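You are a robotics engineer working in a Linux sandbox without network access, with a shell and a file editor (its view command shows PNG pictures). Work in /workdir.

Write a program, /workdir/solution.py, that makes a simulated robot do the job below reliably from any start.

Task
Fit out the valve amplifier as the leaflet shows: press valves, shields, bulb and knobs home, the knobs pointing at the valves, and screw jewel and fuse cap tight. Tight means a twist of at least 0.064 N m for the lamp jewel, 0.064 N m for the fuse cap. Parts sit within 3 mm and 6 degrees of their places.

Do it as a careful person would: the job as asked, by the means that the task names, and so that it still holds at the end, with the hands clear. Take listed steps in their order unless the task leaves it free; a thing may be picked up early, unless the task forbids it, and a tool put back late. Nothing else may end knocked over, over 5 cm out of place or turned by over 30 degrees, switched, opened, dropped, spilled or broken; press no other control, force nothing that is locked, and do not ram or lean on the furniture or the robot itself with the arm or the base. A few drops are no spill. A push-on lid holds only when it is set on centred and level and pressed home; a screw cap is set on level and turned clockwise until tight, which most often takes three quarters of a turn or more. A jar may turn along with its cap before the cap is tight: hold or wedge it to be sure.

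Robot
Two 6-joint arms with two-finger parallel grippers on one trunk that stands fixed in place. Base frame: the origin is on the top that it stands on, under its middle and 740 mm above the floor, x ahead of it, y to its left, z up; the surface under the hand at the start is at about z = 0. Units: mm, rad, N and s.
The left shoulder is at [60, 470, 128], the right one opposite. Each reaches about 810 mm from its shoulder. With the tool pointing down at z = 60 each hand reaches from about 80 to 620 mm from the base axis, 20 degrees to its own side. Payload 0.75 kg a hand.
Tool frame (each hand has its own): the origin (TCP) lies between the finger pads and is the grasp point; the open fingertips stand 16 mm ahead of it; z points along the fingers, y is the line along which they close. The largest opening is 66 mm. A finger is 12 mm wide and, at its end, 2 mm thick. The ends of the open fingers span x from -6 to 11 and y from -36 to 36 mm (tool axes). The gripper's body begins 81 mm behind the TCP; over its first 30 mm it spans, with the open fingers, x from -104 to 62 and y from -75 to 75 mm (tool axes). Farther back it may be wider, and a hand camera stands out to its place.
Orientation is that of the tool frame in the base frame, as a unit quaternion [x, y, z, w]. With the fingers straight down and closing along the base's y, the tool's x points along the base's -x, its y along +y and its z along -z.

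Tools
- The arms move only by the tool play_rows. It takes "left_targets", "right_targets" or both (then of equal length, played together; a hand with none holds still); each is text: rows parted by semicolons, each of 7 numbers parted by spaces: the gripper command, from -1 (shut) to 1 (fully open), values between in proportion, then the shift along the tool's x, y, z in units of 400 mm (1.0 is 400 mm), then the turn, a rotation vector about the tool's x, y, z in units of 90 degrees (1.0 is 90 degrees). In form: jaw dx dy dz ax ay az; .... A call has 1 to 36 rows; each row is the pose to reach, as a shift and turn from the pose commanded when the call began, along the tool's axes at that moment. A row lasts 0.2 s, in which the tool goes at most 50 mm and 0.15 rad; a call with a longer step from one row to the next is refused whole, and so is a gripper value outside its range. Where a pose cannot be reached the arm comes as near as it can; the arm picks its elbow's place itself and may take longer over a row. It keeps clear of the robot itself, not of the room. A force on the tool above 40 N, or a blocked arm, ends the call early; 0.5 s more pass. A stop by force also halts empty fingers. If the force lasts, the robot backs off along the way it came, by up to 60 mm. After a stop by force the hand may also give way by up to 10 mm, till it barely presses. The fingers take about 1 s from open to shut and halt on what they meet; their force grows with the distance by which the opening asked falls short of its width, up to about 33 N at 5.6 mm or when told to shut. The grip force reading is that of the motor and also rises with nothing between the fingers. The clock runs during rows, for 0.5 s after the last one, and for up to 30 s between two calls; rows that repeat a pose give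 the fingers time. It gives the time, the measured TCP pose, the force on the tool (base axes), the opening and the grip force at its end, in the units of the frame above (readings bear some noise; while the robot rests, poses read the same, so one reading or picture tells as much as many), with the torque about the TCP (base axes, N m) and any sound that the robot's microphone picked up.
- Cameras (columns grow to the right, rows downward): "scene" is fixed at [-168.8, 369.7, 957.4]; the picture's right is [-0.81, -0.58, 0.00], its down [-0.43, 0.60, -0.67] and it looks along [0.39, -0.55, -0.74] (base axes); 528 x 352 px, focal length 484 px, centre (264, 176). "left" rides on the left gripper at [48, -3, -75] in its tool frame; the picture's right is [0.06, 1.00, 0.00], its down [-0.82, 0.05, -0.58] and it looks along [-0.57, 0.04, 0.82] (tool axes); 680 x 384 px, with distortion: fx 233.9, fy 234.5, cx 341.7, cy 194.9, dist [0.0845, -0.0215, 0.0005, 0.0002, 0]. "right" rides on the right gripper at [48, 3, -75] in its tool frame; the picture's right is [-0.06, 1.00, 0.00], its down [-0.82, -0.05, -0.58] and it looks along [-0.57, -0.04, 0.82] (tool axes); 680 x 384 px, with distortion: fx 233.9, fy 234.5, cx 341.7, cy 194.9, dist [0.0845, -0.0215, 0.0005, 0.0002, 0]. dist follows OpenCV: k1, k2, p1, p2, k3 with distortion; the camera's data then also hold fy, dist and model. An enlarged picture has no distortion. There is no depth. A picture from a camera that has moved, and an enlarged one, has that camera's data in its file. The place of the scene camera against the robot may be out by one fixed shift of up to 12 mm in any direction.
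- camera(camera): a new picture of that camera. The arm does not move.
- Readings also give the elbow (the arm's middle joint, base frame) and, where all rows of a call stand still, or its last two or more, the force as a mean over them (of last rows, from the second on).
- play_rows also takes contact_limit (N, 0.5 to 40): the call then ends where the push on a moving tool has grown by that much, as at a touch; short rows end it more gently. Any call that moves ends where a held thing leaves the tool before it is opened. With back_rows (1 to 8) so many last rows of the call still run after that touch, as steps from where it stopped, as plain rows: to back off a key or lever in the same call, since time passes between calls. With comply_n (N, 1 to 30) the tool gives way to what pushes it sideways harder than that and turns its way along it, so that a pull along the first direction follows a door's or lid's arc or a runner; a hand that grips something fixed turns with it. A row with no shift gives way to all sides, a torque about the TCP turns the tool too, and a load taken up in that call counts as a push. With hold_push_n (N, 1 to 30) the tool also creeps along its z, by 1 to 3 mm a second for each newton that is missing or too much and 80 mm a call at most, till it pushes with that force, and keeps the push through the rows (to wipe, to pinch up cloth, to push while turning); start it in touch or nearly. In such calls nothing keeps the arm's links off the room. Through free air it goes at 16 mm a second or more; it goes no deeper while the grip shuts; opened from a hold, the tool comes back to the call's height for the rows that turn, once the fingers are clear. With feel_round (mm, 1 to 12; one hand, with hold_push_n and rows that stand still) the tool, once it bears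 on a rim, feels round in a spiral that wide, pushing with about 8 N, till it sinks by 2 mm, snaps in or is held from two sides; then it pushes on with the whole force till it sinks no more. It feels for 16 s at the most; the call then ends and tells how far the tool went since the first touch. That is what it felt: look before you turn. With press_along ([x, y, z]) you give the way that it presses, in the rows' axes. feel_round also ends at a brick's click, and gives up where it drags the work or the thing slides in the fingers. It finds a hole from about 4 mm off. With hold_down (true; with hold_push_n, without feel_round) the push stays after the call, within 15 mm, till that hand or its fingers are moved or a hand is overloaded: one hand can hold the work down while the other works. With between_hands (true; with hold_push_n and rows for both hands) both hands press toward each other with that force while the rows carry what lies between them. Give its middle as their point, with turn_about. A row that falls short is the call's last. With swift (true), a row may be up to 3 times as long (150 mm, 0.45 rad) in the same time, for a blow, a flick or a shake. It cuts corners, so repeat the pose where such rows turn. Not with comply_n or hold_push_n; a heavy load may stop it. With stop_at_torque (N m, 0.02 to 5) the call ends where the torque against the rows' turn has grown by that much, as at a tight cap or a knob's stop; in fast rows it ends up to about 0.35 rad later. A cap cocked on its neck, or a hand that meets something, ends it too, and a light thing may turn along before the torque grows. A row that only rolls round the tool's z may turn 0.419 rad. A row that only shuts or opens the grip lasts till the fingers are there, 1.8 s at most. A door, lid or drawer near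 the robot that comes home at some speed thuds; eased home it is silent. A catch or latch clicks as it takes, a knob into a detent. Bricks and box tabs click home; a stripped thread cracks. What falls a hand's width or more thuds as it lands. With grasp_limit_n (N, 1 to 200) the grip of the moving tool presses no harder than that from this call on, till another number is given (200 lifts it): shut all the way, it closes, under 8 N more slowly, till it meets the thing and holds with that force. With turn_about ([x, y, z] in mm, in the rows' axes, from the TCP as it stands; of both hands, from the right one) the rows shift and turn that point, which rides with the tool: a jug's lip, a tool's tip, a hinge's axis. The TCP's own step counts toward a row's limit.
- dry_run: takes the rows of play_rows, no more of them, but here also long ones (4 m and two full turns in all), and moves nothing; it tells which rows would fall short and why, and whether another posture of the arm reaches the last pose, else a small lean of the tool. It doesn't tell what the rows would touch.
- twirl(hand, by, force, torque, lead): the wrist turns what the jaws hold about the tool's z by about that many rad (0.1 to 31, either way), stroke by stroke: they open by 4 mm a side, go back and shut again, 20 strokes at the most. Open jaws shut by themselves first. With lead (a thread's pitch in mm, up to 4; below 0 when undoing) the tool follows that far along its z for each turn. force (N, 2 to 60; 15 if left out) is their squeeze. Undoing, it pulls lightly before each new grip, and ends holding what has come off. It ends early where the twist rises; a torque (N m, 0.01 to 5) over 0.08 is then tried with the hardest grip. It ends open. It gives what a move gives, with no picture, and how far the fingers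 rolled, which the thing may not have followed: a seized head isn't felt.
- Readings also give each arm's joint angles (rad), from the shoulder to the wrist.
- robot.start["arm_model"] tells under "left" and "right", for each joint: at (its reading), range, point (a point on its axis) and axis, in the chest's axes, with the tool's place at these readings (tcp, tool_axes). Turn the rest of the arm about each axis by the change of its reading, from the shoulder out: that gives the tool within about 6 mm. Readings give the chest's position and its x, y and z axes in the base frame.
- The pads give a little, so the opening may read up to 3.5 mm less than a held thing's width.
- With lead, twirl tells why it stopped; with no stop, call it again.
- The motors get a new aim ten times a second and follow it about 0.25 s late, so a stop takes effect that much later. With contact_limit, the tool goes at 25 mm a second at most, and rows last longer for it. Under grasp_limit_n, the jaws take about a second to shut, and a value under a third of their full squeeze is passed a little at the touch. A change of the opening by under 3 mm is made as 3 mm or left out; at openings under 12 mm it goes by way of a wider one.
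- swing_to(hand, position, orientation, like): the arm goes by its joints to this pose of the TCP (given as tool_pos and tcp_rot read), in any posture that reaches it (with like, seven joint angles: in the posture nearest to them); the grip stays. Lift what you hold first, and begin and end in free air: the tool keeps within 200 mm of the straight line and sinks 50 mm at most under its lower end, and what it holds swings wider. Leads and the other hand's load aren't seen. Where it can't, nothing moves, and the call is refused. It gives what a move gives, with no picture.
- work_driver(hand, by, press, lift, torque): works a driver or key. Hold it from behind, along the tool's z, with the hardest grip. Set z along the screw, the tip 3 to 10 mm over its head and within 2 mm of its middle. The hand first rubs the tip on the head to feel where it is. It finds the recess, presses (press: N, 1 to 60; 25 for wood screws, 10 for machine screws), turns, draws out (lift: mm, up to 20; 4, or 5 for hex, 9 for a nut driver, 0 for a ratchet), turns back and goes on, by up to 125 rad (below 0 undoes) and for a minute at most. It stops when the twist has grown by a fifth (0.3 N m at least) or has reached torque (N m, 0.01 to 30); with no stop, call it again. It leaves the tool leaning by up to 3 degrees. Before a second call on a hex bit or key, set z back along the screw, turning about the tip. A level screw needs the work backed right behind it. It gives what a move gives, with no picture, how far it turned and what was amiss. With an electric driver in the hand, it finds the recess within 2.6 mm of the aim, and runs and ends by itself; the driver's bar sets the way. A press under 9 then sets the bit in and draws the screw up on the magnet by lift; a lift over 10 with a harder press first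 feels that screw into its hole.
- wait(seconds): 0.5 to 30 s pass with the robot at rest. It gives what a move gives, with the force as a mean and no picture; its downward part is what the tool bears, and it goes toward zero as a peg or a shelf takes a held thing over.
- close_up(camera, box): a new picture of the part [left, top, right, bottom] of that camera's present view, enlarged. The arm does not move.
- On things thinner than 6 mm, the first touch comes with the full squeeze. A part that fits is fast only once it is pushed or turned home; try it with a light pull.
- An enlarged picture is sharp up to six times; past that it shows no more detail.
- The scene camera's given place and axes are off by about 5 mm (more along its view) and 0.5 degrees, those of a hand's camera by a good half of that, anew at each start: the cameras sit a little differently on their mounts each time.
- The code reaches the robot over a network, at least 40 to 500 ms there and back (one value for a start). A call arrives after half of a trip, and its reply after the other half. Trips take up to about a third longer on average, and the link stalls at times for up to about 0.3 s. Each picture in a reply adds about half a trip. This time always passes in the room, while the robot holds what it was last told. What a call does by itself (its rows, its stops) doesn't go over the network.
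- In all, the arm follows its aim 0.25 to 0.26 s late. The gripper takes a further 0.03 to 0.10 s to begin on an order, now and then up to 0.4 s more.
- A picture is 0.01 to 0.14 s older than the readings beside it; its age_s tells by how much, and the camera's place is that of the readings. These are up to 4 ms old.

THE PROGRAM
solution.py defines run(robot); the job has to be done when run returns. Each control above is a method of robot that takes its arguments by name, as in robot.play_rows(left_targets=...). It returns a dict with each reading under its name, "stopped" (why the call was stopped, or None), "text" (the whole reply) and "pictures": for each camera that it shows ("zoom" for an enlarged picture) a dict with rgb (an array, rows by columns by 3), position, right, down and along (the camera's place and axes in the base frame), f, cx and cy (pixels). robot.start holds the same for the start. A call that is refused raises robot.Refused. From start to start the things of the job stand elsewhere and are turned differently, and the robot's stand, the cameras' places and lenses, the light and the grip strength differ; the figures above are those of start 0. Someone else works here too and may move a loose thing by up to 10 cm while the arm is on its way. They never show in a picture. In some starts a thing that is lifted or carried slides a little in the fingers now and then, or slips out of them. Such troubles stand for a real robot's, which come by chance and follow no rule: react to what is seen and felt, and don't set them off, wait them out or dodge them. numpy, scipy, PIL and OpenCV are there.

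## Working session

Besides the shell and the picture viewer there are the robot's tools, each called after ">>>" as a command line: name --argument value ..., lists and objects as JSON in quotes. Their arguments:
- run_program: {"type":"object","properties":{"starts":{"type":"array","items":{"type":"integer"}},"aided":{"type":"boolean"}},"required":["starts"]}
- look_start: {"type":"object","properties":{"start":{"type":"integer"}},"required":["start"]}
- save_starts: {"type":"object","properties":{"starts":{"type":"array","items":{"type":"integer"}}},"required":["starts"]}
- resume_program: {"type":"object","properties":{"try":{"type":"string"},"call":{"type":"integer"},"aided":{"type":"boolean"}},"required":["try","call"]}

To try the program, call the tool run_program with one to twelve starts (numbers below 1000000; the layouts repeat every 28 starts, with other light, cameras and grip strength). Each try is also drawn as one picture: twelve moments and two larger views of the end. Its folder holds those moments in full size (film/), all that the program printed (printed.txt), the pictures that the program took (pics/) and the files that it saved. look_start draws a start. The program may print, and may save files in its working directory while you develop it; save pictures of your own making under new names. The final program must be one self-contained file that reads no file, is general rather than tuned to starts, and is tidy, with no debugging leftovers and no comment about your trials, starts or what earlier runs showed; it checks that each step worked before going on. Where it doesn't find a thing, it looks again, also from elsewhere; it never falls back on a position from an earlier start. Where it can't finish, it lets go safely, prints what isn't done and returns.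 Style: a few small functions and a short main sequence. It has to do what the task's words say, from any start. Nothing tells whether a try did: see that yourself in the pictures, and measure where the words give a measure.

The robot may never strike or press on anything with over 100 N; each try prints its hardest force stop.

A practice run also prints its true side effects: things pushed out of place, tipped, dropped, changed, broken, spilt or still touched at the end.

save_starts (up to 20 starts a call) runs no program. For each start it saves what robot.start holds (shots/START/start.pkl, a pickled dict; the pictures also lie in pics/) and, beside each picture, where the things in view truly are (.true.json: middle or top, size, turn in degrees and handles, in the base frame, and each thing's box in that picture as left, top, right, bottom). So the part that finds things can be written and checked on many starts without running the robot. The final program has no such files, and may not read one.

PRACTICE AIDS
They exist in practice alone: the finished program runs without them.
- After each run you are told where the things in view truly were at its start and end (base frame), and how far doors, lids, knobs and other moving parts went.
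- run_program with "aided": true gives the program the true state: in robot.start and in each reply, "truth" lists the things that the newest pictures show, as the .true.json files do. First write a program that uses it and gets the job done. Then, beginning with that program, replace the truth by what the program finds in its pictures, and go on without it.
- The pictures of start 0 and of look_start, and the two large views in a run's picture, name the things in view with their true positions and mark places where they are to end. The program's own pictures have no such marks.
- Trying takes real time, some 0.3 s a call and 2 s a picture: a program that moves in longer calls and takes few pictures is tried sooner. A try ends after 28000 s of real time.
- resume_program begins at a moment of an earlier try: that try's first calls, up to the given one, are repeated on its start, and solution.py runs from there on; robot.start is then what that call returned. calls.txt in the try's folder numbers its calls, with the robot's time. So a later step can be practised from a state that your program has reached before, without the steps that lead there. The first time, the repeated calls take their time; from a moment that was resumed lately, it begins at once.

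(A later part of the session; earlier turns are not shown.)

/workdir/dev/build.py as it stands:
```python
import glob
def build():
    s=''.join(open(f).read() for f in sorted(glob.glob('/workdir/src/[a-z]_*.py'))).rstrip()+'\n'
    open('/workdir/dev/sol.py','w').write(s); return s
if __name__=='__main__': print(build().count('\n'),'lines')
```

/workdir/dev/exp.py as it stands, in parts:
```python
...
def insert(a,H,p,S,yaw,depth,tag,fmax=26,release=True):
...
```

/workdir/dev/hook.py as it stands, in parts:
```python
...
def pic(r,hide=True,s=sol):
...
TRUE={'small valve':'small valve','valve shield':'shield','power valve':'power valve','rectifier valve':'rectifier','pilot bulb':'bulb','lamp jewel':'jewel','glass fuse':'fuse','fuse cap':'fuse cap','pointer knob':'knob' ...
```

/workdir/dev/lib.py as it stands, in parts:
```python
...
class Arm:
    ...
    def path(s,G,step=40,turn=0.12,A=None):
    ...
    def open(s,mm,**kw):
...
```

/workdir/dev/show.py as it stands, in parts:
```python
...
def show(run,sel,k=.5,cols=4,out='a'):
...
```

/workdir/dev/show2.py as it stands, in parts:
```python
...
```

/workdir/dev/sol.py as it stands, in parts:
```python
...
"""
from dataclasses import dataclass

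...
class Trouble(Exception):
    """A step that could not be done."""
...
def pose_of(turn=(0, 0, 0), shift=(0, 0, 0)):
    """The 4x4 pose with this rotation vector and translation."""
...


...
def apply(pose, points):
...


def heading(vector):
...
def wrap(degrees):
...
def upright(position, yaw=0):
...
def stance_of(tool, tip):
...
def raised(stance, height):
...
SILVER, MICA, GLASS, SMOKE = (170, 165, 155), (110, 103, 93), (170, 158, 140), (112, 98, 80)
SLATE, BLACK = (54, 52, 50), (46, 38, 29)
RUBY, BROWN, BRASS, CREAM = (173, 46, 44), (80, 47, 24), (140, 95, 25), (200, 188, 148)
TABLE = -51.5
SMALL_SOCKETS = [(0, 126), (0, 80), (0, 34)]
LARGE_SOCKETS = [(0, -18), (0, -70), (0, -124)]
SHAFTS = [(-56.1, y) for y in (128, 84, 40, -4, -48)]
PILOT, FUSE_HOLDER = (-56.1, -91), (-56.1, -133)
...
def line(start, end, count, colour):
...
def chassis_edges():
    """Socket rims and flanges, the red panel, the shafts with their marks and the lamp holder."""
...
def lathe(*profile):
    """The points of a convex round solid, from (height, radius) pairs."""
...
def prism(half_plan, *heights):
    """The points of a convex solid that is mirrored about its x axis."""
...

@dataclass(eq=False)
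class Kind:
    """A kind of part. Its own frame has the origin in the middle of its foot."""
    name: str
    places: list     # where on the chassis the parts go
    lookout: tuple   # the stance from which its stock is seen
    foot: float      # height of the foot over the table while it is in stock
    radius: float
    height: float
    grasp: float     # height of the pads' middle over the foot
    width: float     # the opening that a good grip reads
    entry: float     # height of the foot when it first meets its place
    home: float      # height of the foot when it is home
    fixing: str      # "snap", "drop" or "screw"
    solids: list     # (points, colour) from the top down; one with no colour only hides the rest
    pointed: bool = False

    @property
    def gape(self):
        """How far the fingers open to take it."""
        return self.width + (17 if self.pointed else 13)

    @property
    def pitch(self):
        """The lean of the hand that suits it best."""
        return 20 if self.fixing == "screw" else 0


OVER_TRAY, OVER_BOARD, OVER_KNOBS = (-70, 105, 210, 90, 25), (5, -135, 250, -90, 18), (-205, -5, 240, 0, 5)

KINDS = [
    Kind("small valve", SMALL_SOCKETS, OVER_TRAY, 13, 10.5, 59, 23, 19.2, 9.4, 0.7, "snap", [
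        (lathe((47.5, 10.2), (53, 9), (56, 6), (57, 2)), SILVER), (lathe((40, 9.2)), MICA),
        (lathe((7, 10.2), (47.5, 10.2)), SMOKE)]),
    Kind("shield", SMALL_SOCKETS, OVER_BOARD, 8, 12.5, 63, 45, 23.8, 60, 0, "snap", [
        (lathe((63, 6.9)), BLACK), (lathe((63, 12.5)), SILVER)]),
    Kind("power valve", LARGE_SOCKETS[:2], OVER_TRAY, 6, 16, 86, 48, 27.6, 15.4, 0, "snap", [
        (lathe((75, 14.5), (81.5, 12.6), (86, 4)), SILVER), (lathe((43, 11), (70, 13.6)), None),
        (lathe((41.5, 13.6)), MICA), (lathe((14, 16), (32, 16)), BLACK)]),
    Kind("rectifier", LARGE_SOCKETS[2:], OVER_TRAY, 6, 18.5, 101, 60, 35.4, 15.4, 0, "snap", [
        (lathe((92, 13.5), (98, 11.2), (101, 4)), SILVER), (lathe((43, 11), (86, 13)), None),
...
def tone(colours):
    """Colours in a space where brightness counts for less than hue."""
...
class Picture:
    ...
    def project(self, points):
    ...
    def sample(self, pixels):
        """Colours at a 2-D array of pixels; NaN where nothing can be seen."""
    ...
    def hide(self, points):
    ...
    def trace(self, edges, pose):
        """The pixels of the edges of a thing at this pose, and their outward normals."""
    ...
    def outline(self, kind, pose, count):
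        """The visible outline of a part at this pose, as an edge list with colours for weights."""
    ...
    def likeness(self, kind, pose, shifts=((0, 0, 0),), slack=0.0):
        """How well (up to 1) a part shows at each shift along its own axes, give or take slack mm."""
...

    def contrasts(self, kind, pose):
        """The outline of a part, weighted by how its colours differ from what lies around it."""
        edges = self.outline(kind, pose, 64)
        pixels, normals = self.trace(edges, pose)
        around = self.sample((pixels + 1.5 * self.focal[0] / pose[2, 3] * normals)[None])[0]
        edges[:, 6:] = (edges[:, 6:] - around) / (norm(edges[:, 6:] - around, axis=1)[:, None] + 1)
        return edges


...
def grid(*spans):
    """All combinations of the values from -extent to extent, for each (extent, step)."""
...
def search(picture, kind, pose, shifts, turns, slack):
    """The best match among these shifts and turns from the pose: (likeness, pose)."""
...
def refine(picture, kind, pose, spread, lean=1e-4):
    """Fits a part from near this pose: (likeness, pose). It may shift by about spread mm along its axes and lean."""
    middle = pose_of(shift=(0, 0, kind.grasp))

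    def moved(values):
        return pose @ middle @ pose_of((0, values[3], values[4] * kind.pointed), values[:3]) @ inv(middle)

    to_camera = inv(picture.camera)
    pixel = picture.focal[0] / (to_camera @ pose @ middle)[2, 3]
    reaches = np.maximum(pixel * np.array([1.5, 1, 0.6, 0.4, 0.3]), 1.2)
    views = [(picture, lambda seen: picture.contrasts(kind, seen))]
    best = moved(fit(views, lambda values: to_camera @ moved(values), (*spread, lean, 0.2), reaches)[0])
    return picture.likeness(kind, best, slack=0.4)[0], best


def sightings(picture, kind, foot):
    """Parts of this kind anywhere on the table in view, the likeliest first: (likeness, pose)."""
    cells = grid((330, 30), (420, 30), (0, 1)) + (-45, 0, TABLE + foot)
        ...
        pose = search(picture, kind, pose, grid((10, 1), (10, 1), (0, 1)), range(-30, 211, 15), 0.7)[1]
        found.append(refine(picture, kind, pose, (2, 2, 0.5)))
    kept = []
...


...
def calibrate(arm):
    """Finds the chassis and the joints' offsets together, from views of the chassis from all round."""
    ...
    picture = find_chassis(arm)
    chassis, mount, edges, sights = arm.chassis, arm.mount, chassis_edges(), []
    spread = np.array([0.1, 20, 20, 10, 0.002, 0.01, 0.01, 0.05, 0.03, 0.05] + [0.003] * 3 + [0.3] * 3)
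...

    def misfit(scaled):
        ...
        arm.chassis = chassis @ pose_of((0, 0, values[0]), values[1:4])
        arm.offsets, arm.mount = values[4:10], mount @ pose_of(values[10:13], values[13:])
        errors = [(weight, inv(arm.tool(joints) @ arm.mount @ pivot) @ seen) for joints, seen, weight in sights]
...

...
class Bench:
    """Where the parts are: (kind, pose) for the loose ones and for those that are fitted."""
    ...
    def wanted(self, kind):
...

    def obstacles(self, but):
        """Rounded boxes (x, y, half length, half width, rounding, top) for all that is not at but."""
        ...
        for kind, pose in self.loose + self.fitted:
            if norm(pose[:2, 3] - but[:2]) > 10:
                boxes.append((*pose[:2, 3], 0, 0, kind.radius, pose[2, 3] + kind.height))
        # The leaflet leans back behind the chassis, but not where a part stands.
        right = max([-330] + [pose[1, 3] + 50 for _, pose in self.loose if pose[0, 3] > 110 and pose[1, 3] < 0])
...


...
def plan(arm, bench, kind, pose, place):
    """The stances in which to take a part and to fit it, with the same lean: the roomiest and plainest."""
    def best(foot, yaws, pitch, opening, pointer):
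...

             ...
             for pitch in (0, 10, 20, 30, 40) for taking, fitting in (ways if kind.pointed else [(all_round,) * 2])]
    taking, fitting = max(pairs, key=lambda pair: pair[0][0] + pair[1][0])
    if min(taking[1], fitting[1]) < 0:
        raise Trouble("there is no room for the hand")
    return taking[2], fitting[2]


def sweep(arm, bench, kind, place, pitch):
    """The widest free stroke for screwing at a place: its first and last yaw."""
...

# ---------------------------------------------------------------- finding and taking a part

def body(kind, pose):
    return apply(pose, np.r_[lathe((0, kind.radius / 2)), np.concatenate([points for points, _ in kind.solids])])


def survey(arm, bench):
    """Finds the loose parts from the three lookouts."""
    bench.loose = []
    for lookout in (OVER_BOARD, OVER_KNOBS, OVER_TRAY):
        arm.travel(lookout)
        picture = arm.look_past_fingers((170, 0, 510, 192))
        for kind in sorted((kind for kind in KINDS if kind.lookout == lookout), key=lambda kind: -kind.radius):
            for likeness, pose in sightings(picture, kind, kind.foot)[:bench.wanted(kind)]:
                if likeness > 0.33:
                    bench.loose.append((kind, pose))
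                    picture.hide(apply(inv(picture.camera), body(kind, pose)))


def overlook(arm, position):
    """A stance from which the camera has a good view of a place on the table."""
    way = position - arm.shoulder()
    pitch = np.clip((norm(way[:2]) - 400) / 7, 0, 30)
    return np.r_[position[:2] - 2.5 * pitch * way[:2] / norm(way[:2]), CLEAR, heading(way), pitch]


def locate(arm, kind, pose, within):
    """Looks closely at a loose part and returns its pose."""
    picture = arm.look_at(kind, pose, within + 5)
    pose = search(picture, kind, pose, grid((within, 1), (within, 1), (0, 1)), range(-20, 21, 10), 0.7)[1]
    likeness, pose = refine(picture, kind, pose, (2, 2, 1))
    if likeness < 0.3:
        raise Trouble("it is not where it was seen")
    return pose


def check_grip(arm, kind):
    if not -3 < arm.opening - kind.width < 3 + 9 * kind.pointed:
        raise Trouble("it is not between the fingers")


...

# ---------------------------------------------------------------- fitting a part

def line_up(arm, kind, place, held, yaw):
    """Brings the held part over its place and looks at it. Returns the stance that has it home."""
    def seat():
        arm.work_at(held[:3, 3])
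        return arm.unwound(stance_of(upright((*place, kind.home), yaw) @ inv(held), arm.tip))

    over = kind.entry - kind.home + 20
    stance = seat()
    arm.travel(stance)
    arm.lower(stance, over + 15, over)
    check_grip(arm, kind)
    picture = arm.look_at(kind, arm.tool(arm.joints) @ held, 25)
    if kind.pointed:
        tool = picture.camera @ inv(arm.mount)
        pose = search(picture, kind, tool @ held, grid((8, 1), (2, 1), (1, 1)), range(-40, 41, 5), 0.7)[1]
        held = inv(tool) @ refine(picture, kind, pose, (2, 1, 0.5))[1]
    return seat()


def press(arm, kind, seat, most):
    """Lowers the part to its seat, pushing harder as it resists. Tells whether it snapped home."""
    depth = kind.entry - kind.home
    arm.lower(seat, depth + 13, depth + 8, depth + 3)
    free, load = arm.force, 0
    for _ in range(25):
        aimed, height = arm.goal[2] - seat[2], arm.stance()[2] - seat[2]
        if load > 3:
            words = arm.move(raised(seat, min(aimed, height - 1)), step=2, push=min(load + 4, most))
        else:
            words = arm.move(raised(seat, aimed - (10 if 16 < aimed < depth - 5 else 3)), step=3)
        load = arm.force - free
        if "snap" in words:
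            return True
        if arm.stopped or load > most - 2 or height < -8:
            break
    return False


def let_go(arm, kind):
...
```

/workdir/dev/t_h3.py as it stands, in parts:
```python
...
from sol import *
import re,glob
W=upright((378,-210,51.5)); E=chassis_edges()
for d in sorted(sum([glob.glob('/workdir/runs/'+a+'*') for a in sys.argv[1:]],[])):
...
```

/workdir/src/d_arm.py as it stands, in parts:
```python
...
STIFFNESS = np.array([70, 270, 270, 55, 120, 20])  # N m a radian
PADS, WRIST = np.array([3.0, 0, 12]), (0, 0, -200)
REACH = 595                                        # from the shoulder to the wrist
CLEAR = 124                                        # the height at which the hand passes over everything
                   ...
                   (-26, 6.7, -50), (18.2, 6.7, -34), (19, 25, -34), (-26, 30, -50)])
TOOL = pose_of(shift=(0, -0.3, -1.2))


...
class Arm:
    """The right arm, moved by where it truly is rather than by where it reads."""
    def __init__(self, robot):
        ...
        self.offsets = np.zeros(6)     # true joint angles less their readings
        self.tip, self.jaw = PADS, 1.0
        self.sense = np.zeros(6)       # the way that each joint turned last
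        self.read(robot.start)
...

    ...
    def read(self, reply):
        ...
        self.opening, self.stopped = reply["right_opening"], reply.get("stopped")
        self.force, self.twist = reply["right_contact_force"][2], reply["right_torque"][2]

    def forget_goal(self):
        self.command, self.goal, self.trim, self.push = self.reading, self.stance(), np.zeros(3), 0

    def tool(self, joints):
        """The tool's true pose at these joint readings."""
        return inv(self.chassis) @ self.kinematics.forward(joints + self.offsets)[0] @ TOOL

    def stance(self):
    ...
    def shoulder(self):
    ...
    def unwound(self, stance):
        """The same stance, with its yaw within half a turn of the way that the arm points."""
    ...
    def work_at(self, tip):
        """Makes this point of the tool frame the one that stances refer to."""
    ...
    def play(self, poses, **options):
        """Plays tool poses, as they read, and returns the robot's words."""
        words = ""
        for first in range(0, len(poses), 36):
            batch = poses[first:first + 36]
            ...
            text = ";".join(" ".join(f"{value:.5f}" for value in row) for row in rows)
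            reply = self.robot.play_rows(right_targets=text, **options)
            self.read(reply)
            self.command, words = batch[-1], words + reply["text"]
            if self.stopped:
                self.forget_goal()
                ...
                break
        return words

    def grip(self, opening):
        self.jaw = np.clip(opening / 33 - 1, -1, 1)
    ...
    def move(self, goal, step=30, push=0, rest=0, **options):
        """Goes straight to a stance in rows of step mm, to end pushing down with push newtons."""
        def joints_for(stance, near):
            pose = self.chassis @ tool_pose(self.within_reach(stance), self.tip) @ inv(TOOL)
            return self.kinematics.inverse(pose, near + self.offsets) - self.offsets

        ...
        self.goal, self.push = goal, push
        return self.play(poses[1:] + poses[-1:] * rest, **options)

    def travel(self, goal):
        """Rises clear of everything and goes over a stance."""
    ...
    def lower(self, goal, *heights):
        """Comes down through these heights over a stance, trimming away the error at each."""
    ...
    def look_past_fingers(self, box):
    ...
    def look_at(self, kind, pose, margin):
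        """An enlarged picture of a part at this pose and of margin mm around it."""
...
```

```bash
cd /workdir && mkdir -p old && cp -r src old/src027 && cp dev/sol.py old/sol027.py && python - <<'E'
import re
def sub(f,*pairs):
    s=open(f).read()
    for a,b in pairs:
        assert s.count(a)==1,(f,a,s.count(a)); s=s.replace(a,b)
    open(f,'w').write(s)
sub('src/a_base.py',('from dataclasses import dataclass','import re\nfrom dataclasses import dataclass'))
s=open('src/b_models.py').read()
s=s[:s.index('@dataclass')]+'''@dataclass(eq=False)
class Kind:
    """A kind of part. Its own frame has the origin in the middle of its foot."""
    name: str
    places: list     # where on the chassis the parts go
    lookout: tuple   # the stance from which its stock is seen
    foot: float      # height of the foot over the table while it is in stock
    radius: float
    height: float
    grasp: float     # height of the pads' middle over the foot
    width: float     # the opening that a good grip reads
    entry: float     # height of the foot when it first meets its place
    home: float      # height of the foot when it is in, before any screwing
    fixing: str      # "snap", "drop" or "screw"
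    solids: list     # (points, colour) from the top down; one with no colour only hides the rest
    drag: float = 0  # newtons that it may take to lead it in
    hole: float = 0  # width of the hole in its top
    pointed: bool = False

    @property
    def gape(self):
        """How far the fingers open to take it."""
        return self.width + (17 if self.pointed else 13)

    @property
    def pitch(self):
        """The lean of the hand that suits it best."""
        return 20 if self.fixing == "screw" else 0

    @property
    def depth(self):
        return self.entry - self.home


OVER_TRAY, OVER_BOARD, OVER_KNOBS = (-70, 105, 210, 90, 25), (5, -135, 250, -90, 18), (-205, -5, 240, 0, 5)
OCTAL_MICA, OCTAL_BASE = lathe((44.5, 13.6)), lathe((14.5, 15.6), (35, 16))

KINDS = [
    Kind("small valve", SMALL_SOCKETS, OVER_TRAY, 13, 10.5, 59, 23, 19.2, 9.4, 0.7, "snap", [
        (lathe((47.8, 10.4), (53, 8.9), (56, 6), (57, 2)), SILVER), (lathe((40, 9.3)), MICA),
        (lathe((9.5, 10.4), (47.5, 10.4)), SMOKE)], drag=9),
    Kind("shield", SMALL_SOCKETS, OVER_BOARD, 8, 12.9, 64, 45, 23.8, 60, 0, "snap", [
        (lathe((64, 6.9)), BLACK), (lathe((64, 12.9)), SILVER)], hole=16),
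    Kind("power valve", LARGE_SOCKETS[:2], OVER_TRAY, 6, 16, 86, 48, 27.6, 15.4, 0, "snap", [
        (lathe((76.5, 14.6), (82.6, 12.6), (86, 4)), SILVER), (lathe((46, 11), (70, 13.6)), None),
        (OCTAL_MICA, MICA), (OCTAL_BASE, BLACK)], drag=7),
    Kind("rectifier", LARGE_SOCKETS[2:], OVER_TRAY, 6, 18.5, 101, 60, 35.4, 15.4, 0, "snap", [
        (lathe((92.3, 13.5), (98.7, 11), (101, 4)), SILVER), (lathe((46, 11), (86, 13)), None),
        (OCTAL_MICA, MICA), (OCTAL_BASE, BROWN)], drag=7),
    Kind("bulb", [PILOT], OVER_BOARD, 8, 5, 27, 20, 8.7, 11, -1.5, "snap", [
        (lathe((14.1, 4.7), (17.2, 5.2), (23.6, 5.1), (27.2, 3.1)), GLASS), (lathe((10.8, 6)), BROWN)]),
    Kind("jewel", [PILOT], OVER_BOARD, 8, 10.3, 24, 13, 19.8, 25.5, 12, "screw", [
        (lathe((16.7, 8.6), (18.7, 8.7), (23.5, 5.3), (24, 1)), RUBY)]),
    Kind("fuse", [FUSE_HOLDER], OVER_BOARD, 8, 3.1, 32, 26, 5.1, 17, -1.8, "drop", [
        (lathe((31.6, 3.1), (32, 2.5)), SILVER), (lathe((11, 3), (31.4, 3)), GLASS)]),
    Kind("fuse cap", [FUSE_HOLDER], OVER_BOARD, 8, 9.5, 18, 12, 17.7, 30, 19.5, "screw", [
        (lathe((18, 9.5)), SLATE), (lathe((1, 9.4), (18, 9.5)), BLACK)]),
    Kind("knob", SHAFTS, OVER_KNOBS, 0, 19, 16, 10.5, 10.3, 12.5, 3.4, "snap", [
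        (prism([(1, 0.5), (17.4, 0.5)], 16), BLACK),
        (prism([(-12.7, 4), (-1, 5.4), (3, 5.3), (18.7, 1.1)], 1, 15.5), CREAM),
        (lathe((0, 10), (4.2, 10)), CREAM)], drag=5, pointed=True),
]


'''
open('src/b_models.py','w').write(s)

sub('src/c_vision.py',
('''    def contrasts(self''','''    def crispness(self, kind, pose):
        """How much (up to 1) of a part's outline lies on sharp edges, whatever their colours."""
        pose = inv(self.camera) @ pose
        pixels, normals = self.trace(self.outline(kind, pose, 32), pose)
        gap = max(1.5, 0.4 * self.focal[0] / pose[2, 3]) * normals
        inner, across, outer = norm(np.diff(tone(self.sample(pixels + np.multiply.outer((-3, -1, 1, 3), gap))), axis=0), axis=2)
        sharp = np.clip((across - np.minimum(inner, outer)) / 0.08, -1, 1)
        return np.nansum(sharp) / max(np.isfinite(sharp).sum(), len(sharp) / 2)

    def contrasts(self'''),
('''"""Fits a part from near this pose: (likeness, pose).''','''"""Fits a part from near this pose: (score, pose).'''),
('return picture.likeness(kind, best, slack=0.4)[0], best','return (picture.likeness(kind, best, slack=0.4)[0] + picture.crispness(kind, best)) / 2, best'),
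('found.append(refine(picture, kind, pose, (2, 2, 0.5)))','found.append(refine(picture, kind, pose, (2, 2, 0.1)))'))

sub('src/d_arm.py',
('''PADS, WRIST = np.array([3.0, 0, 12]), (0, 0, -200)''','''PADS, FINGERTIPS, WRIST = np.array([3.0, 0, 12]), (3.5, 0, 16), (0, 0, -200)'''),
('TOOL = pose_of(shift=(0, -0.3, -1.2))\n',''),
('''        self.tip, self.jaw = PADS, 1.0
''','''        self.hand = pose_of(shift=(0, -0.3, -1.2))  # the true tool frame in that of the joints' model
        self.tip, self.jaw = PADS, 1.0
        self.sounds = []
'''),
('''reply["right_torque"][2]
''','''reply["right_torque"][2]
        self.sounds += re.findall(r"\\w+", " ".join(re.findall("heard: (.*)", reply.get("text", ""))))

    def snapped(self):
        """Whether a snap was heard and no pop after it."""
        return [sound for sound in self.sounds if sound in ("snap", "pop")][-1:] == ["snap"]
'''),
('self.offsets)[0] @ TOOL','self.offsets)[0] @ self.hand'),('@ inv(TOOL)','@ inv(self.hand)'),
('''        """Plays tool poses, as they read, and returns the robot's words."""
        words = ""
''','''        """Plays tool poses, as they read."""
'''),
('''            reply = self.robot.play_rows(right_targets=text, **options)
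            self.read(reply)
            self.command, words = batch[-1], words + reply["text"]
''','''            self.read(self.robot.play_rows(right_targets=text, **options))
            self.command = batch[-1]
'''),
('''                break
        return words
''','''                break
'''),
('        return self.play(poses[1:]','        self.play(poses[1:]'))

sub('src/e_cal.py',
('chassis, mount, edges, sights = arm.chassis, arm.mount, chassis_edges(), []','chassis, hand, edges, sights = arm.chassis, arm.hand, chassis_edges(), []'),
('''arm.offsets, arm.mount = values[4:10], mount @ pose_of(values[10:13], values[13:])''',
 '''arm.offsets, arm.hand = values[4:10], hand @ arm.mount @ pose_of(values[10:13], values[13:]) @ inv(arm.mount)'''))

sub('src/f_plan.py',
('''    def obstacles(self''','''    def missing(self, kind):
        return self.wanted(kind) - sum(other is kind for other, _ in self.loose)

    def free_spot(self):
        """The place on the table before the chassis that lies farthest from the loose parts."""
        spots = grid((30, 30), (60, 30), (0, 1)) + (-170, 0, TABLE)
        return max(spots, key=lambda spot: min([norm(spot - pose[:3, 3]) for _, pose in self.loose] + [60]))

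    def obstacles(self'''),
('''            if norm(pose[:2, 3] - but[:2]) > 10:
                boxes.append((*pose[:2, 3], 0, 0, kind.radius, pose[2, 3] + kind.height))
''','''            if norm(pose[:2, 3] - but[:2]) > 8:
                discs = ((-7, 6.5), (0, 7), (8, 5), (15, 4)) if kind.pointed else ((0, kind.radius),)
                boxes += [(*apply(pose, (x, 0, 0))[:2], 0, 0, radius, pose[2, 3] + kind.height) for x, radius in discs]
'''),
('''    """The stances in which to take a part and to fit it, with the same lean: the roomiest and plainest."""''',
 '''    """The roomiest and plainest way to take a part and to fit it: (merit, clearance, stance) for each."""'''),
('''    taking, fitting = max(pairs, key=lambda pair: pair[0][0] + pair[1][0])
    if min(taking[1], fitting[1]) < 0:
        raise Trouble("there is no room for the hand")
    return taking[2], fitting[2]
''','''    return max(pairs, key=lambda pair: pair[0][0] + pair[1][0])
'''))

open('src/g_take.py','w').write('''# ---------------------------------------------------------------- finding and taking a part

def body(kind, pose):
    return apply(pose, np.r_[lathe((0, kind.radius / 2)), np.concatenate([points for points, _ in kind.solids])])


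def look_for(arm, bench, lookout, kinds):
    """Adds the missing parts of these kinds that show from a lookout to the bench."""
    kinds = sorted(filter(bench.missing, kinds), key=lambda kind: -kind.radius)
    if not kinds:
        return
    arm.travel(lookout)
    picture = arm.look_past_fingers((170, 0, 510, 192))
    for kind in kinds:
        for part in bench.loose + bench.fitted:
            picture.hide(apply(inv(picture.camera), body(*part)))
        found = sightings(picture, kind, kind.foot)[:bench.missing(kind)]
        bench.loose += [(kind, pose) for score, pose in found if score > 0.42]


def survey(arm, bench):
    """Finds the loose parts from their lookouts, and from beside these where some do not show."""
    bench.loose = []
    for aside in ((0, 0, 0, 0, 0), (-50, 0, 0, 20, 0), (40, 0, 0, -20, 0), (0, 60, 0, 0, 0), (0, -60, 0, 0, 0)):
        for lookout in (OVER_BOARD, OVER_KNOBS, OVER_TRAY):
            look_for(arm, bench, np.add(lookout, aside), [kind for kind in KINDS if kind.lookout == lookout])


def overlook(arm, position):
    """A stance from which the camera has a good view of a place on the table."""
    way = position - arm.shoulder()
    pitch = np.clip((norm(way[:2]) - 400) / 7, 0, 30)
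    return np.r_[position[:2] - 2.5 * pitch * way[:2] / norm(way[:2]), CLEAR, heading(way), pitch]


def locate(arm, kind, pose, within):
    """Looks closely at a loose part and returns its pose."""
    picture = arm.look_at(kind, pose, within + 7)
    rough = search(picture, kind, pose, grid((within, 1), (within, 1), (0, 1)), range(-20, 21, 10), 0.7)[1]
    score, pose = max((refine(picture, kind, guess, (2, 2, 0.1)) for guess in (pose, rough)), key=lambda match: match[0])
    if score < 0.32:
        raise Trouble("it is not where it was seen")
    return pose


def holds(arm, kind):
    return arm.jaw == -1 and arm.opening > kind.width - 3


def check_grip(arm, kind):
    if not holds(arm, kind) or arm.opening > kind.width + (14 if kind.pointed else 3):
        raise Trouble("it is not rightly between the fingers")


@dataclass
class Held:
    """A part in the hand."""
    kind: Kind
    pose: np.ndarray    # in the tool frame
    yaw: float          # of the hand when it fits the part
    source: np.ndarray  # the part's pose before it was taken
    grasp: np.ndarray   # the stance that took it


def take(arm, bench, kind, place):
    """Picks up the part of this kind that is easiest to get at."""
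    stock = [part for part in bench.loose if part[0] is kind]
    if not stock:
        raise Trouble("it was not found")
    part = max(stock, key=lambda part: sum(way[0] for way in plan(arm, bench, *part, place)))
    arm.travel(overlook(arm, part[1][:3, 3]))
    pose = locate(arm, kind, part[1], 10)
    (_, room, grasp), (_, room_there, put) = plan(arm, bench, kind, pose, place)
    if min(room, room_there) < -1:
        raise Trouble("there is no room for the hand")
    arm.grip(kind.gape)
    arm.travel(grasp)
    over = kind.height - kind.grasp + 10
    arm.lower(grasp, over + 12, over)
    pose = locate(arm, kind, pose, 3)
    grasp = np.r_[pose[:3, 3] + (0, 0, kind.grasp), grasp[3:]]
    arm.lower(grasp, over - 5, over / 3, 0)
    foot = apply(inv(arm.tool(arm.joints)), pose[:3, 3]) * (1, 0, 1)
    flipped = kind.pointed and abs(wrap(heading(pose[:3, 0]) - grasp[3])) > 90
    in_hand = pose_of((0, np.radians(arm.stance()[4] - 180), 0), foot) @ upright((0, 0, 0), 180 * flipped)
    arm.grip(0)
    check_grip(arm, kind)
    bench.loose = [other for other in bench.loose if other is not part]
    arm.move(raised(grasp, 10), step=4)
    arm.move(raised(grasp, 35), step=10)
    return Held(kind, in_hand, put[3], pose, grasp)


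''')

open('src/h_fit.py','w').write('''# ---------------------------------------------------------------- fitting a part

def seat_at(arm, held, position, yaw):
    """Works at the held part's foot, and returns the stance that has it upright at a position."""
    arm.work_at(held.pose[:3, 3])
    turn = 0 if held.kind.pointed else yaw
    return arm.unwound(stance_of(upright(position, turn) @ inv(held.pose), arm.tip))


def line_up(arm, held, place):
    """Brings the held part over its place and looks at it. Returns the stance that has it home."""
    kind = held.kind
    check_grip(arm, kind)
    seat = seat_at(arm, held, (*place, kind.home), held.yaw)
    arm.travel(seat)
    check_grip(arm, kind)
    arm.lower(seat, kind.depth + 35, kind.depth + 20)
    check_grip(arm, kind)
    picture = arm.look_at(kind, arm.tool(arm.joints) @ held.pose, 25)
    if kind.pointed:
        tool = picture.camera @ inv(arm.mount)
        pose = search(picture, kind, tool @ held.pose, grid((8, 1), (2, 1), (1, 1)), range(-40, 41, 5), 0.7)[1]
        held.pose = inv(tool) @ refine(picture, kind, pose, (2, 1, 0.5))[1]
    return seat_at(arm, held, (*place, kind.home), held.yaw)


def lead_in(arm, kind, seat):
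    """Lowers the part gently. Returns the force that the arm reads in free air, or None if the part meets a rim."""
    arm.lower(seat, kind.depth + 13, kind.depth + 8, kind.depth + 3)
    free = arm.force
    while arm.stance()[2] - seat[2] > max(0.6 * kind.depth, kind.depth - 8):
        if arm.force - free > kind.drag + 5 or arm.stopped or arm.goal[2] < seat[2] - 10:
            return None
        arm.move(raised(arm.goal, -1.5))
    return free


def set_in(arm, kind, seat):
    """Leads the part into its place, trying round about if it meets a rim: (stance, force in free air)."""
    for forward, left in ((0, 0), (2, 0), (-2, 0), (0, 1.5), (0, -1.5), (4, 0), (-4, 0), (2, 2), (-2, -2), (2, -2), (-2, 2)):
        aside = seat + np.r_[apply(upright((0, 0, 0), seat[3]), (forward, left, 0)), 0, 0]
        free = lead_in(arm, kind, aside)
        check_grip(arm, kind)
        if free is not None:
            return aside, free
        arm.move(raised(arm.goal, seat[2] + kind.depth + 20 - arm.goal[2]), step=5)
    raise Trouble("it does not go into its place")


def press(arm, seat, free, most):
    """Goes on down to the seat, pushing harder as it resists, until there is a snap or most newtons."""
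    arm.sounds = []
    for _ in range(30):
        load, aimed, height = arm.force - free, arm.goal[2] - seat[2], arm.stance()[2] - seat[2]
        if arm.snapped() or arm.stopped or load > most - 2 or height < -7:
            return
        if load > 3 and most > 10:
            arm.move(raised(seat, min(aimed, height - 1)), step=2, push=min(load + 4, most))
        else:
            arm.move(raised(seat, aimed - (10 if aimed > 22 else 3 if most > 10 else 1.5)), step=3)


def let_go(arm, kind):
    """Eases off, opens the fingers and lifts them clear of the part."""
    if arm.push:
        arm.move(arm.goal)
    arm.grip(max(kind.width, arm.opening) + 9)
    arm.work_at(PADS)
    arm.move(raised(arm.goal, kind.height - kind.grasp + 20), step=8)


def press_top(arm, kind, seat):
    """Presses the part that stands in its place home with the fingertips."""
    top = np.r_[seat[:2], kind.home + kind.height, seat[3], min(seat[4], 10)]
    arm.travel(top)
    arm.grip(kind.hole)
    arm.work_at(FINGERTIPS)
    arm.lower(top, 30, 20, 14, 9)
    press(arm, top, arm.force, 32)
    arm.move(raised(top, 20), step=5)
    arm.work_at(PADS)


def screw(arm, bench, kind, seat):
    """Turns the part clockwise, stroke by stroke, until two strokes running are stopped by its twist."""
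    first, last = sweep(arm, bench, kind, seat[:2], seat[4])
    tip, top, stops = arm.tip, arm.stance()[2], 0
    for stroke in range(22):
        start = np.r_[seat[:2], top - min(0.3 * stroke, 2.5), first, seat[4]]
        arm.move(np.r_[start[:3], last, start[4]], push=2, stop_at_torque=0.13)
        stops = stops + 1 if arm.stopped else 0
        if stops == 2:
            return
        if stops:
            let_go(arm, kind)
            arm.work_at(tip)
            arm.travel(start)
            arm.lower(start, 35, 20, 10, 0)
        else:
            arm.grip(kind.width + 7)
            arm.move(start)
        arm.grip(0)
        check_grip(arm, kind)
    raise Trouble("it does not come tight")


def put_down(arm, held, position):
    """Stands the held part at a position."""
    seat = seat_at(arm, held, position, held.grasp[3])
    seat[3] = held.grasp[3]
    arm.travel(seat)
    arm.lower(seat, 40, 28, 20)
    press(arm, seat, arm.force, 7)
    let_go(arm, held.kind)


def install(arm, bench, held, place):
    """Puts the held part in its place and makes it fast."""
    kind = held.kind
    if kind.pointed and arm.opening > kind.width + 2.5:
        raise Trouble("it is askew in the fingers")
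    seat, free = set_in(arm, kind, line_up(arm, held, place))
    press(arm, seat, free, 30 if kind.fixing == "snap" else 7)
    if kind.fixing != "snap" and arm.stance()[2] > kind.home + 4:
        raise Trouble("it does not go right in")
    if kind.fixing == "screw":
        screw(arm, bench, kind, seat)
    let_go(arm, kind)
    for _ in range(2):
        if kind.fixing == "snap" and not arm.snapped():
            press_top(arm, kind, seat)
    if kind.fixing == "snap" and not arm.snapped():
        raise Trouble("it does not snap home")


def free_hand(arm, bench, kind, held):
    """Leaves the hand empty and high, whatever it was doing."""
    if held and holds(arm, kind):
        put_down(arm, held, bench.free_spot() if kind.pointed else held.source[:3, 3])
    else:
        let_go(arm, kind)
    arm.travel(arm.goal)


def fit_part(arm, bench, kind, place):
    """Fits one part. After a mishap it looks over the bench again and starts anew."""
    for tries_left in range(4, -1, -1):
        held = None
        try:
            held = take(arm, bench, kind, place)
            install(arm, bench, held, place)
            bench.fitted.append((kind, upright((*place, kind.home))))
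            return
        except Trouble as trouble:
            print(f"{kind.name}: {trouble}")
            free_hand(arm, bench, kind, held)
            if not tries_left:
                raise
            survey(arm, bench)


def run(robot):
    arm, bench = Arm(robot), Bench()
    try:
        calibrate(arm)
        survey(arm, bench)
        for kind in KINDS:
            for place in kind.places:
                fit_part(arm, bench, kind, place)
        arm.travel((-120, 0, 170, 0, 20))
    except (Trouble, robot.Refused) as trouble:
        left = ", ".join(f"{bench.wanted(kind)} x {kind.name}" for kind in KINDS if bench.wanted(kind))
        print(f"Stopped because {trouble}. Not fitted: {left}.")
''')
E
python dev/build.py; cat dev/t_survey.py dev/mk_bench.py | head -60
```

```text
1018 lines
from hook import *
from sol import *
import glob
GT=pickle.load(open('gt.pkl','rb'))
class A:
    def __init__(s,L): s.L=list(L); s.p=[]
    def travel(s,l): pass
    def look_past_fingers(s,b): s.p.append(pic(s.L.pop(0))); return s.p[-1]
for run in sys.argv[1:] or [os.path.basename(d) for d in sorted(glob.glob('/workdir/runs/024_*'))]:
    a=A(r for r in load(run) if r['tag']=='lookout'); b=Bench(); t=time.time(); survey(a,b)
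    print(run,len(b.loose),' '.join('%s %.1f'%(k.name[:2],min(norm(P[:2,3]-p[:2,3]) for nm,P in GT[run] if nm==k.name)) for k,p in b.loose),round(time.time()-t),flush=True)
from hook import *
from sol import *
import glob
class A:
    def __init__(s,L): s.L=list(L)
    def travel(s,l): pass
    def look_past_fingers(s,b): return pic(s.L.pop(0))
B=pickle.load(open('bench.pkl','rb')) if os.path.exists('bench.pkl') else {}
for run in sys.argv[1:]:
    L=[r for r in load(run) if r['tag']=='lookout'][:3]; b=Bench(); survey(A(L),b)
    B[int(run.split('start')[1])]=(L[0]['chassis'],[(k.name,p) for k,p in b.loose])
pickle.dump(B,open('bench.pkl','wb'))
```

```bash
cd /workdir && python - <<'E'
def sub(f,*pairs):
    s=open(f).read()
    for a,b in pairs:
        assert s.count(a)==1,(f,a,s.count(a)); s=s.replace(a,b)
    open(f,'w').write(s)
sub('src/h_fit.py',
('''    arm.sounds = []
    for _ in range(30):''','''    for _ in range(30):'''),
('''    kind = held.kind
    if kind.pointed and arm.opening''','''    kind, arm.sounds = held.kind, []
    if kind.pointed and arm.opening'''),
('while arm.stance()[2] - seat[2] > max(0.6 * kind.depth, kind.depth - 8):','while arm.stance()[2] - seat[2] > max(0.6 * kind.depth, kind.depth - 8) and not arm.snapped():'),
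('''    arm.grip(max(kind.width, arm.opening) + 9)
''','''    if arm.jaw == -1:
        arm.grip(max(kind.width, arm.opening) + 9)
'''))
E
python dev/build.py; cat > dev/t_survey.py <<'E'
from hook import *
from sol import *
import glob
GT=pickle.load(open('/workdir/dev/gt.pkl','rb')); W=upright((378,-210,51.5))
for run in sum([[os.path.basename(d) for d in sorted(glob.glob('/workdir/runs/'+a+'*'))] for a in sys.argv[1:]],[]):
    L=[r for r in load(run) if r['tag']=='lookout'][:3]; out=run; t=time.time()
    for r,lk in zip(L,(OVER_BOARD, OVER_KNOBS, OVER_TRAY)):
        p=pic(r)
        for k in sorted([k for k in KINDS if k.lookout==lk],key=lambda k:-k.radius):
            f=sightings(p,k,k.foot); n=len(k.places)
            T=[P[:2,3] for nm,P in GT[run] if nm==k.name] if run in GT else [apply(inv(W),u['centre'])[:2] for u in r['truth'] if TRUE.get(u['name'])==k.name]
            e=max(min([norm(P-q[:2,3]) for P in T]+[99]) for s,q in f[:n])-3.5*k.pointed*(run not in GT)
            for s,q in f[:n]: p.hide(apply(inv(p.camera),body(k,q)))
            out+=' | %s %.0f>%.0f'%(k.name[:2]+k.name[-1],100*f[n-1][0],100*f[n][0] if len(f)>n else 0)+(' e%.0f'%e if e>2.5 else '')
    print(out,flush=True)
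E
(python dev/t_survey.py 024 > /tmp/a.txt 2>&1 &) ; python dev/t_survey.py 027 026 2>&1; sleep 100; cat /tmp/a.txt
```

```text
1018 lines
027_start1 | shd 100>31 | jel 100>49 | fup 78>45 | bub 93>47 | fue 100>67 | knb 51>47 e96 | rer 94>48 | poe 79>37 | sme 81>34
027_start12 | shd 100>35 | jel 100>46 | fup 94>49 | bub 94>52 | fue 94>48 | knb 57>38 e85 | rer 90>46 | poe 75>36 | sme 87>33
027_start14 | shd 100>37 | jel 100>48 | fup 94>58 | bub 94>53 | fue 97>55 | knb 51>43 e96 | rer 91>47 | poe 79>33 | sme 81>34
027_start17 | shd 100>36 | jel 99>62 | fup 94>55 | bub 93>54 | fue 97>67 | knb 52>48 e88 | rer 90>52 | poe 76>30 | sme 85>31
027_start3 | shd 100>34 | jel 99>44 | fup 86>42 | bub 87>51 | fue 95>63 | knb 68>46 e56 | rer 90>53 | poe 84>33 | sme 76>33
027_start7 | shd 100>34 | jel 96>44 | fup 96>37 | bub 87>40 | fue 95>52 | knb 46>43 e96 | rer 91>51 | poe 86>40 | sme 75>37
026_start0 | shd 100>36 | jel 100>48 | fup 95>67 | bub 95>56 | fue 93>61 | knb 62>41 e79 | rer 92>54 | poe 83>31 | sme 74>31
024_start1 | shd 100>35 | jel 100>49 | fup 79>40 | bub 92>46 | fue 100>65 | knb 50>49 | rer 94>56 | poe 80>34 | sme 80>32
024_start12 | shd 100>36 | jel 99>49 | fup 95>54 | bub 96>54 | fue 98>62 | knb 53>40 | rer 87>44 | poe 73>36 | sme 84>34 e3
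024_start13 | shd 100>36 | jel 100>47 | fup 96>49 | bub 94>51 | fue 92>65 | knb 60>38 | rer 93>49 | poe 82>36 | sme 80>33
024_start14 | shd 100>36 | jel 100>48 | fup 95>54 | bub 92>52 | fue 98>53 | knb 51>47 | rer 91>52 | poe 82>33 | sme 78>36
024_start17 | shd 99>35 | jel 100>65 | fup 93>57 | bub 94>55 | fue 98>54 | knb 51>46 | rer 88>51 | poe 75>32 e3 | sme 86>29 e3
024_start2 | shd 100>40 | jel 94>48 | fup 94>49 | bub 92>56 | fue 96>53 | knb 56>38 | rer 91>48 | poe 82>32 | sme 74>35
024_start3 | shd 100>33 | jel 99>41 | fup 85>45 | bub 87>43 | fue 95>66 | knb 66>39 | rer 90>53 | poe 84>33 | sme 77>35 e4
024_start5 | shd 100>36 | jel 98>63 | fup 97>54 | bub 95>54 | fue 98>61 | knb 63>44 | rer 89>48 | poe 85>35 | sme 76>33
024_start7 | shd 100>32 | jel 97>43 | fup 96>38 | bub 88>36 | fue 96>52 | knb 47>38 | rer 90>48 | poe 86>39 | sme 78>38
024_start9 | shd 100>36 | jel 96>47 | fup 95>48 | bub 89>49 | fue 97>51 | knb 52>41 | rer 92>44 | poe 84>32 | sme 65>40
```

```bash
cd /workdir && python - <<'E'
def sub(f,*pairs):
    s=open(f).read()
    for a,b in pairs:
        assert s.count(a)==1,(f,a,s.count(a)); s=s.replace(a,b)
    open(f,'w').write(s)
sub('src/c_vision.py',
('''"""Fits a part from near this pose: (score, pose).''','''"""Fits a part from near this pose: (likeness, pose).'''),
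('return (picture.likeness(kind, best, slack=0.4)[0] + picture.crispness(kind, best)) / 2, best','return picture.likeness(kind, best, slack=0.4)[0], best'))
sub('src/g_take.py',('for score, pose in found if score > 0.42]','for likeness, pose in found if likeness > 0.36]'),
('''    score, pose = max((refine(picture, kind, guess, (2, 2, 0.1)) for guess in (pose, rough)), key=lambda match: match[0])
    if score < 0.32:
        raise Trouble("it is not where it was seen")
    return pose
''','''    matches = [refine(picture, kind, guess, (2, 2, 0.1)) for guess in (pose, rough)]
    scores = [likeness + picture.crispness(kind, pose) for likeness, pose in matches]
    if max(scores) < 0.65:
        raise Trouble("it is not where it was seen")
    return matches[np.argmax(scores)][1]
'''))
E
python dev/build.py; (python dev/t_survey.py 024_start1 024_start2 024_start5 024_start9 > /tmp/a.txt 2>&1 &) ; python dev/t_survey.py 027 026 2>&1; sleep 30; cat /tmp/a.txt; python dev/show2.py .8 027s7:11 027s1:11
```

```text
1019 lines
027_start1 | shd 100>22 | jel 100>30 | fup 61>40 | bub 91>41 | fue 100>58 | knb 56>24 e96 | rer 90>45 | poe 62>22 | sme 70>27
027_start12 | shd 100>27 | jel 100>35 | fup 89>41 | bub 92>44 | fue 93>46 | knb 56>29 e85 | rer 84>36 | poe 55>25 | sme 75>24
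027_start14 | shd 100>24 | jel 99>35 | fup 89>40 | bub 90>46 | fue 95>41 | knb 53>27 e96 | rer 84>46 | poe 64>23 | sme 67>25
027_start17 | shd 100>32 | jel 99>43 | fup 88>41 | bub 90>44 | fue 96>61 | knb 51>29 e88 | rer 83>44 | poe 59>21 | sme 75>22
027_start3 | shd 100>26 | jel 98>36 | fup 74>37 | bub 82>40 | fue 91>59 | knb 66>25 e56 | rer 83>49 | poe 75>22 | sme 56>28
027_start7 | shd 100>24 | jel 92>30 | fup 93>32 | bub 84>30 | fue 92>54 | knb 46>34 e96 | rer 85>45 | poe 76>26 | sme 59>28
026_start0 | shd 100>25 | jel 100>42 | fup 90>45 | bub 92>49 | fue 87>56 | knb 57>38 e79 | rer 85>41 | poe 72>22 | sme 59>28
024_start1 | shd 100>30 | jel 99>30 | fup 63>37 | bub 90>42 | fue 100>60 | knb 56>25 | rer 90>53 | poe 64>22 | sme 65>26
024_start12 | shd 100>28 | jel 99>34 | fup 90>45 | bub 93>44 | fue 96>56 | knb 52>24 | rer 79>36 | poe 54>26 | sme 75>23 e3
024_start13 | shd 100>25 | jel 100>35 | fup 93>38 | bub 90>51 | fue 84>60 | knb 54>22 | rer 88>39 | poe 71>25 | sme 66>28
024_start14 | shd 100>19 | jel 100>35 | fup 91>36 | bub 89>49 | fue 95>39 | knb 52>30 | rer 84>43 | poe 68>24 | sme 63>28
024_start17 | shd 97>32 | jel 99>46 | fup 86>41 | bub 89>44 | fue 97>55 | knb 51>30 | rer 79>42 | poe 57>26 e3 | sme 74>21 e3
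024_start2 | shd 100>33 | jel 89>30 | fup 89>39 | bub 88>45 | fue 93>57 | knb 50>31 | rer 83>45 | poe 70>22 | sme 71>26
024_start5 | shd 100>29 | jel 95>38 | fup 95>48 | bub 92>54 | fue 97>58 | knb 58>29 | rer 82>38 | poe 72>23 | sme 59>26
024_start9 | shd 100>19 | jel 92>30 | fup 90>39 | bub 86>53 | fue 94>53 | knb 48>30 | rer 86>35 | poe 73>22 | sme 46>31
```

View /workdir/view/a.png

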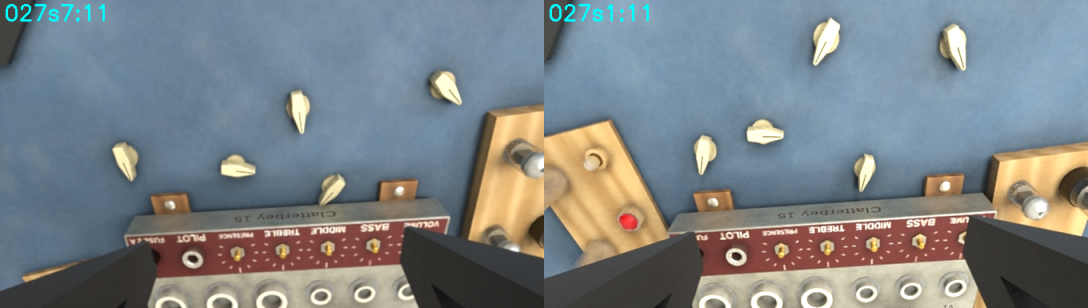

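```bash
cd /workdir && python - <<'E'
import sys; sys.path.insert(0,'dev')
from hook import *
from sol import *
ims=[]
for run,i in(('027_start7',11),('027_start1',11),('027_start3',50)):
    r=load(run)[i]; p=pic(r,hide=False)
    plan=grid((40,.25),(160,.25),(0,1))+(-100,0,TABLE+4)
    im=np.nan_to_num(p.sample(p.project(apply(inv(p.camera),plan)).reshape(321,1281,2))).astype(np.uint8)[...,::-1].copy()
    for y in range(-160,161,20): cv2.putText(im,str(y),(int((y+160)*4),12),0,.4,(0,255,255)); cv2.line(im,(int((y+160)*4),0),(int((y+160)*4),320),(0,255,255),1)
    for x in range(-140,-59,20): cv2.putText(im,str(x),(0,int((x+140)*4)),0,.4,(0,255,0)); cv2.line(im,(0,int((x+140)*4)),(1280,int((x+140)*4)),(0,255,0),1)
    ims.append(im)
cv2.imwrite('view/a.png',np.concatenate(ims[:2]))
E
```

```text
(no output)
```

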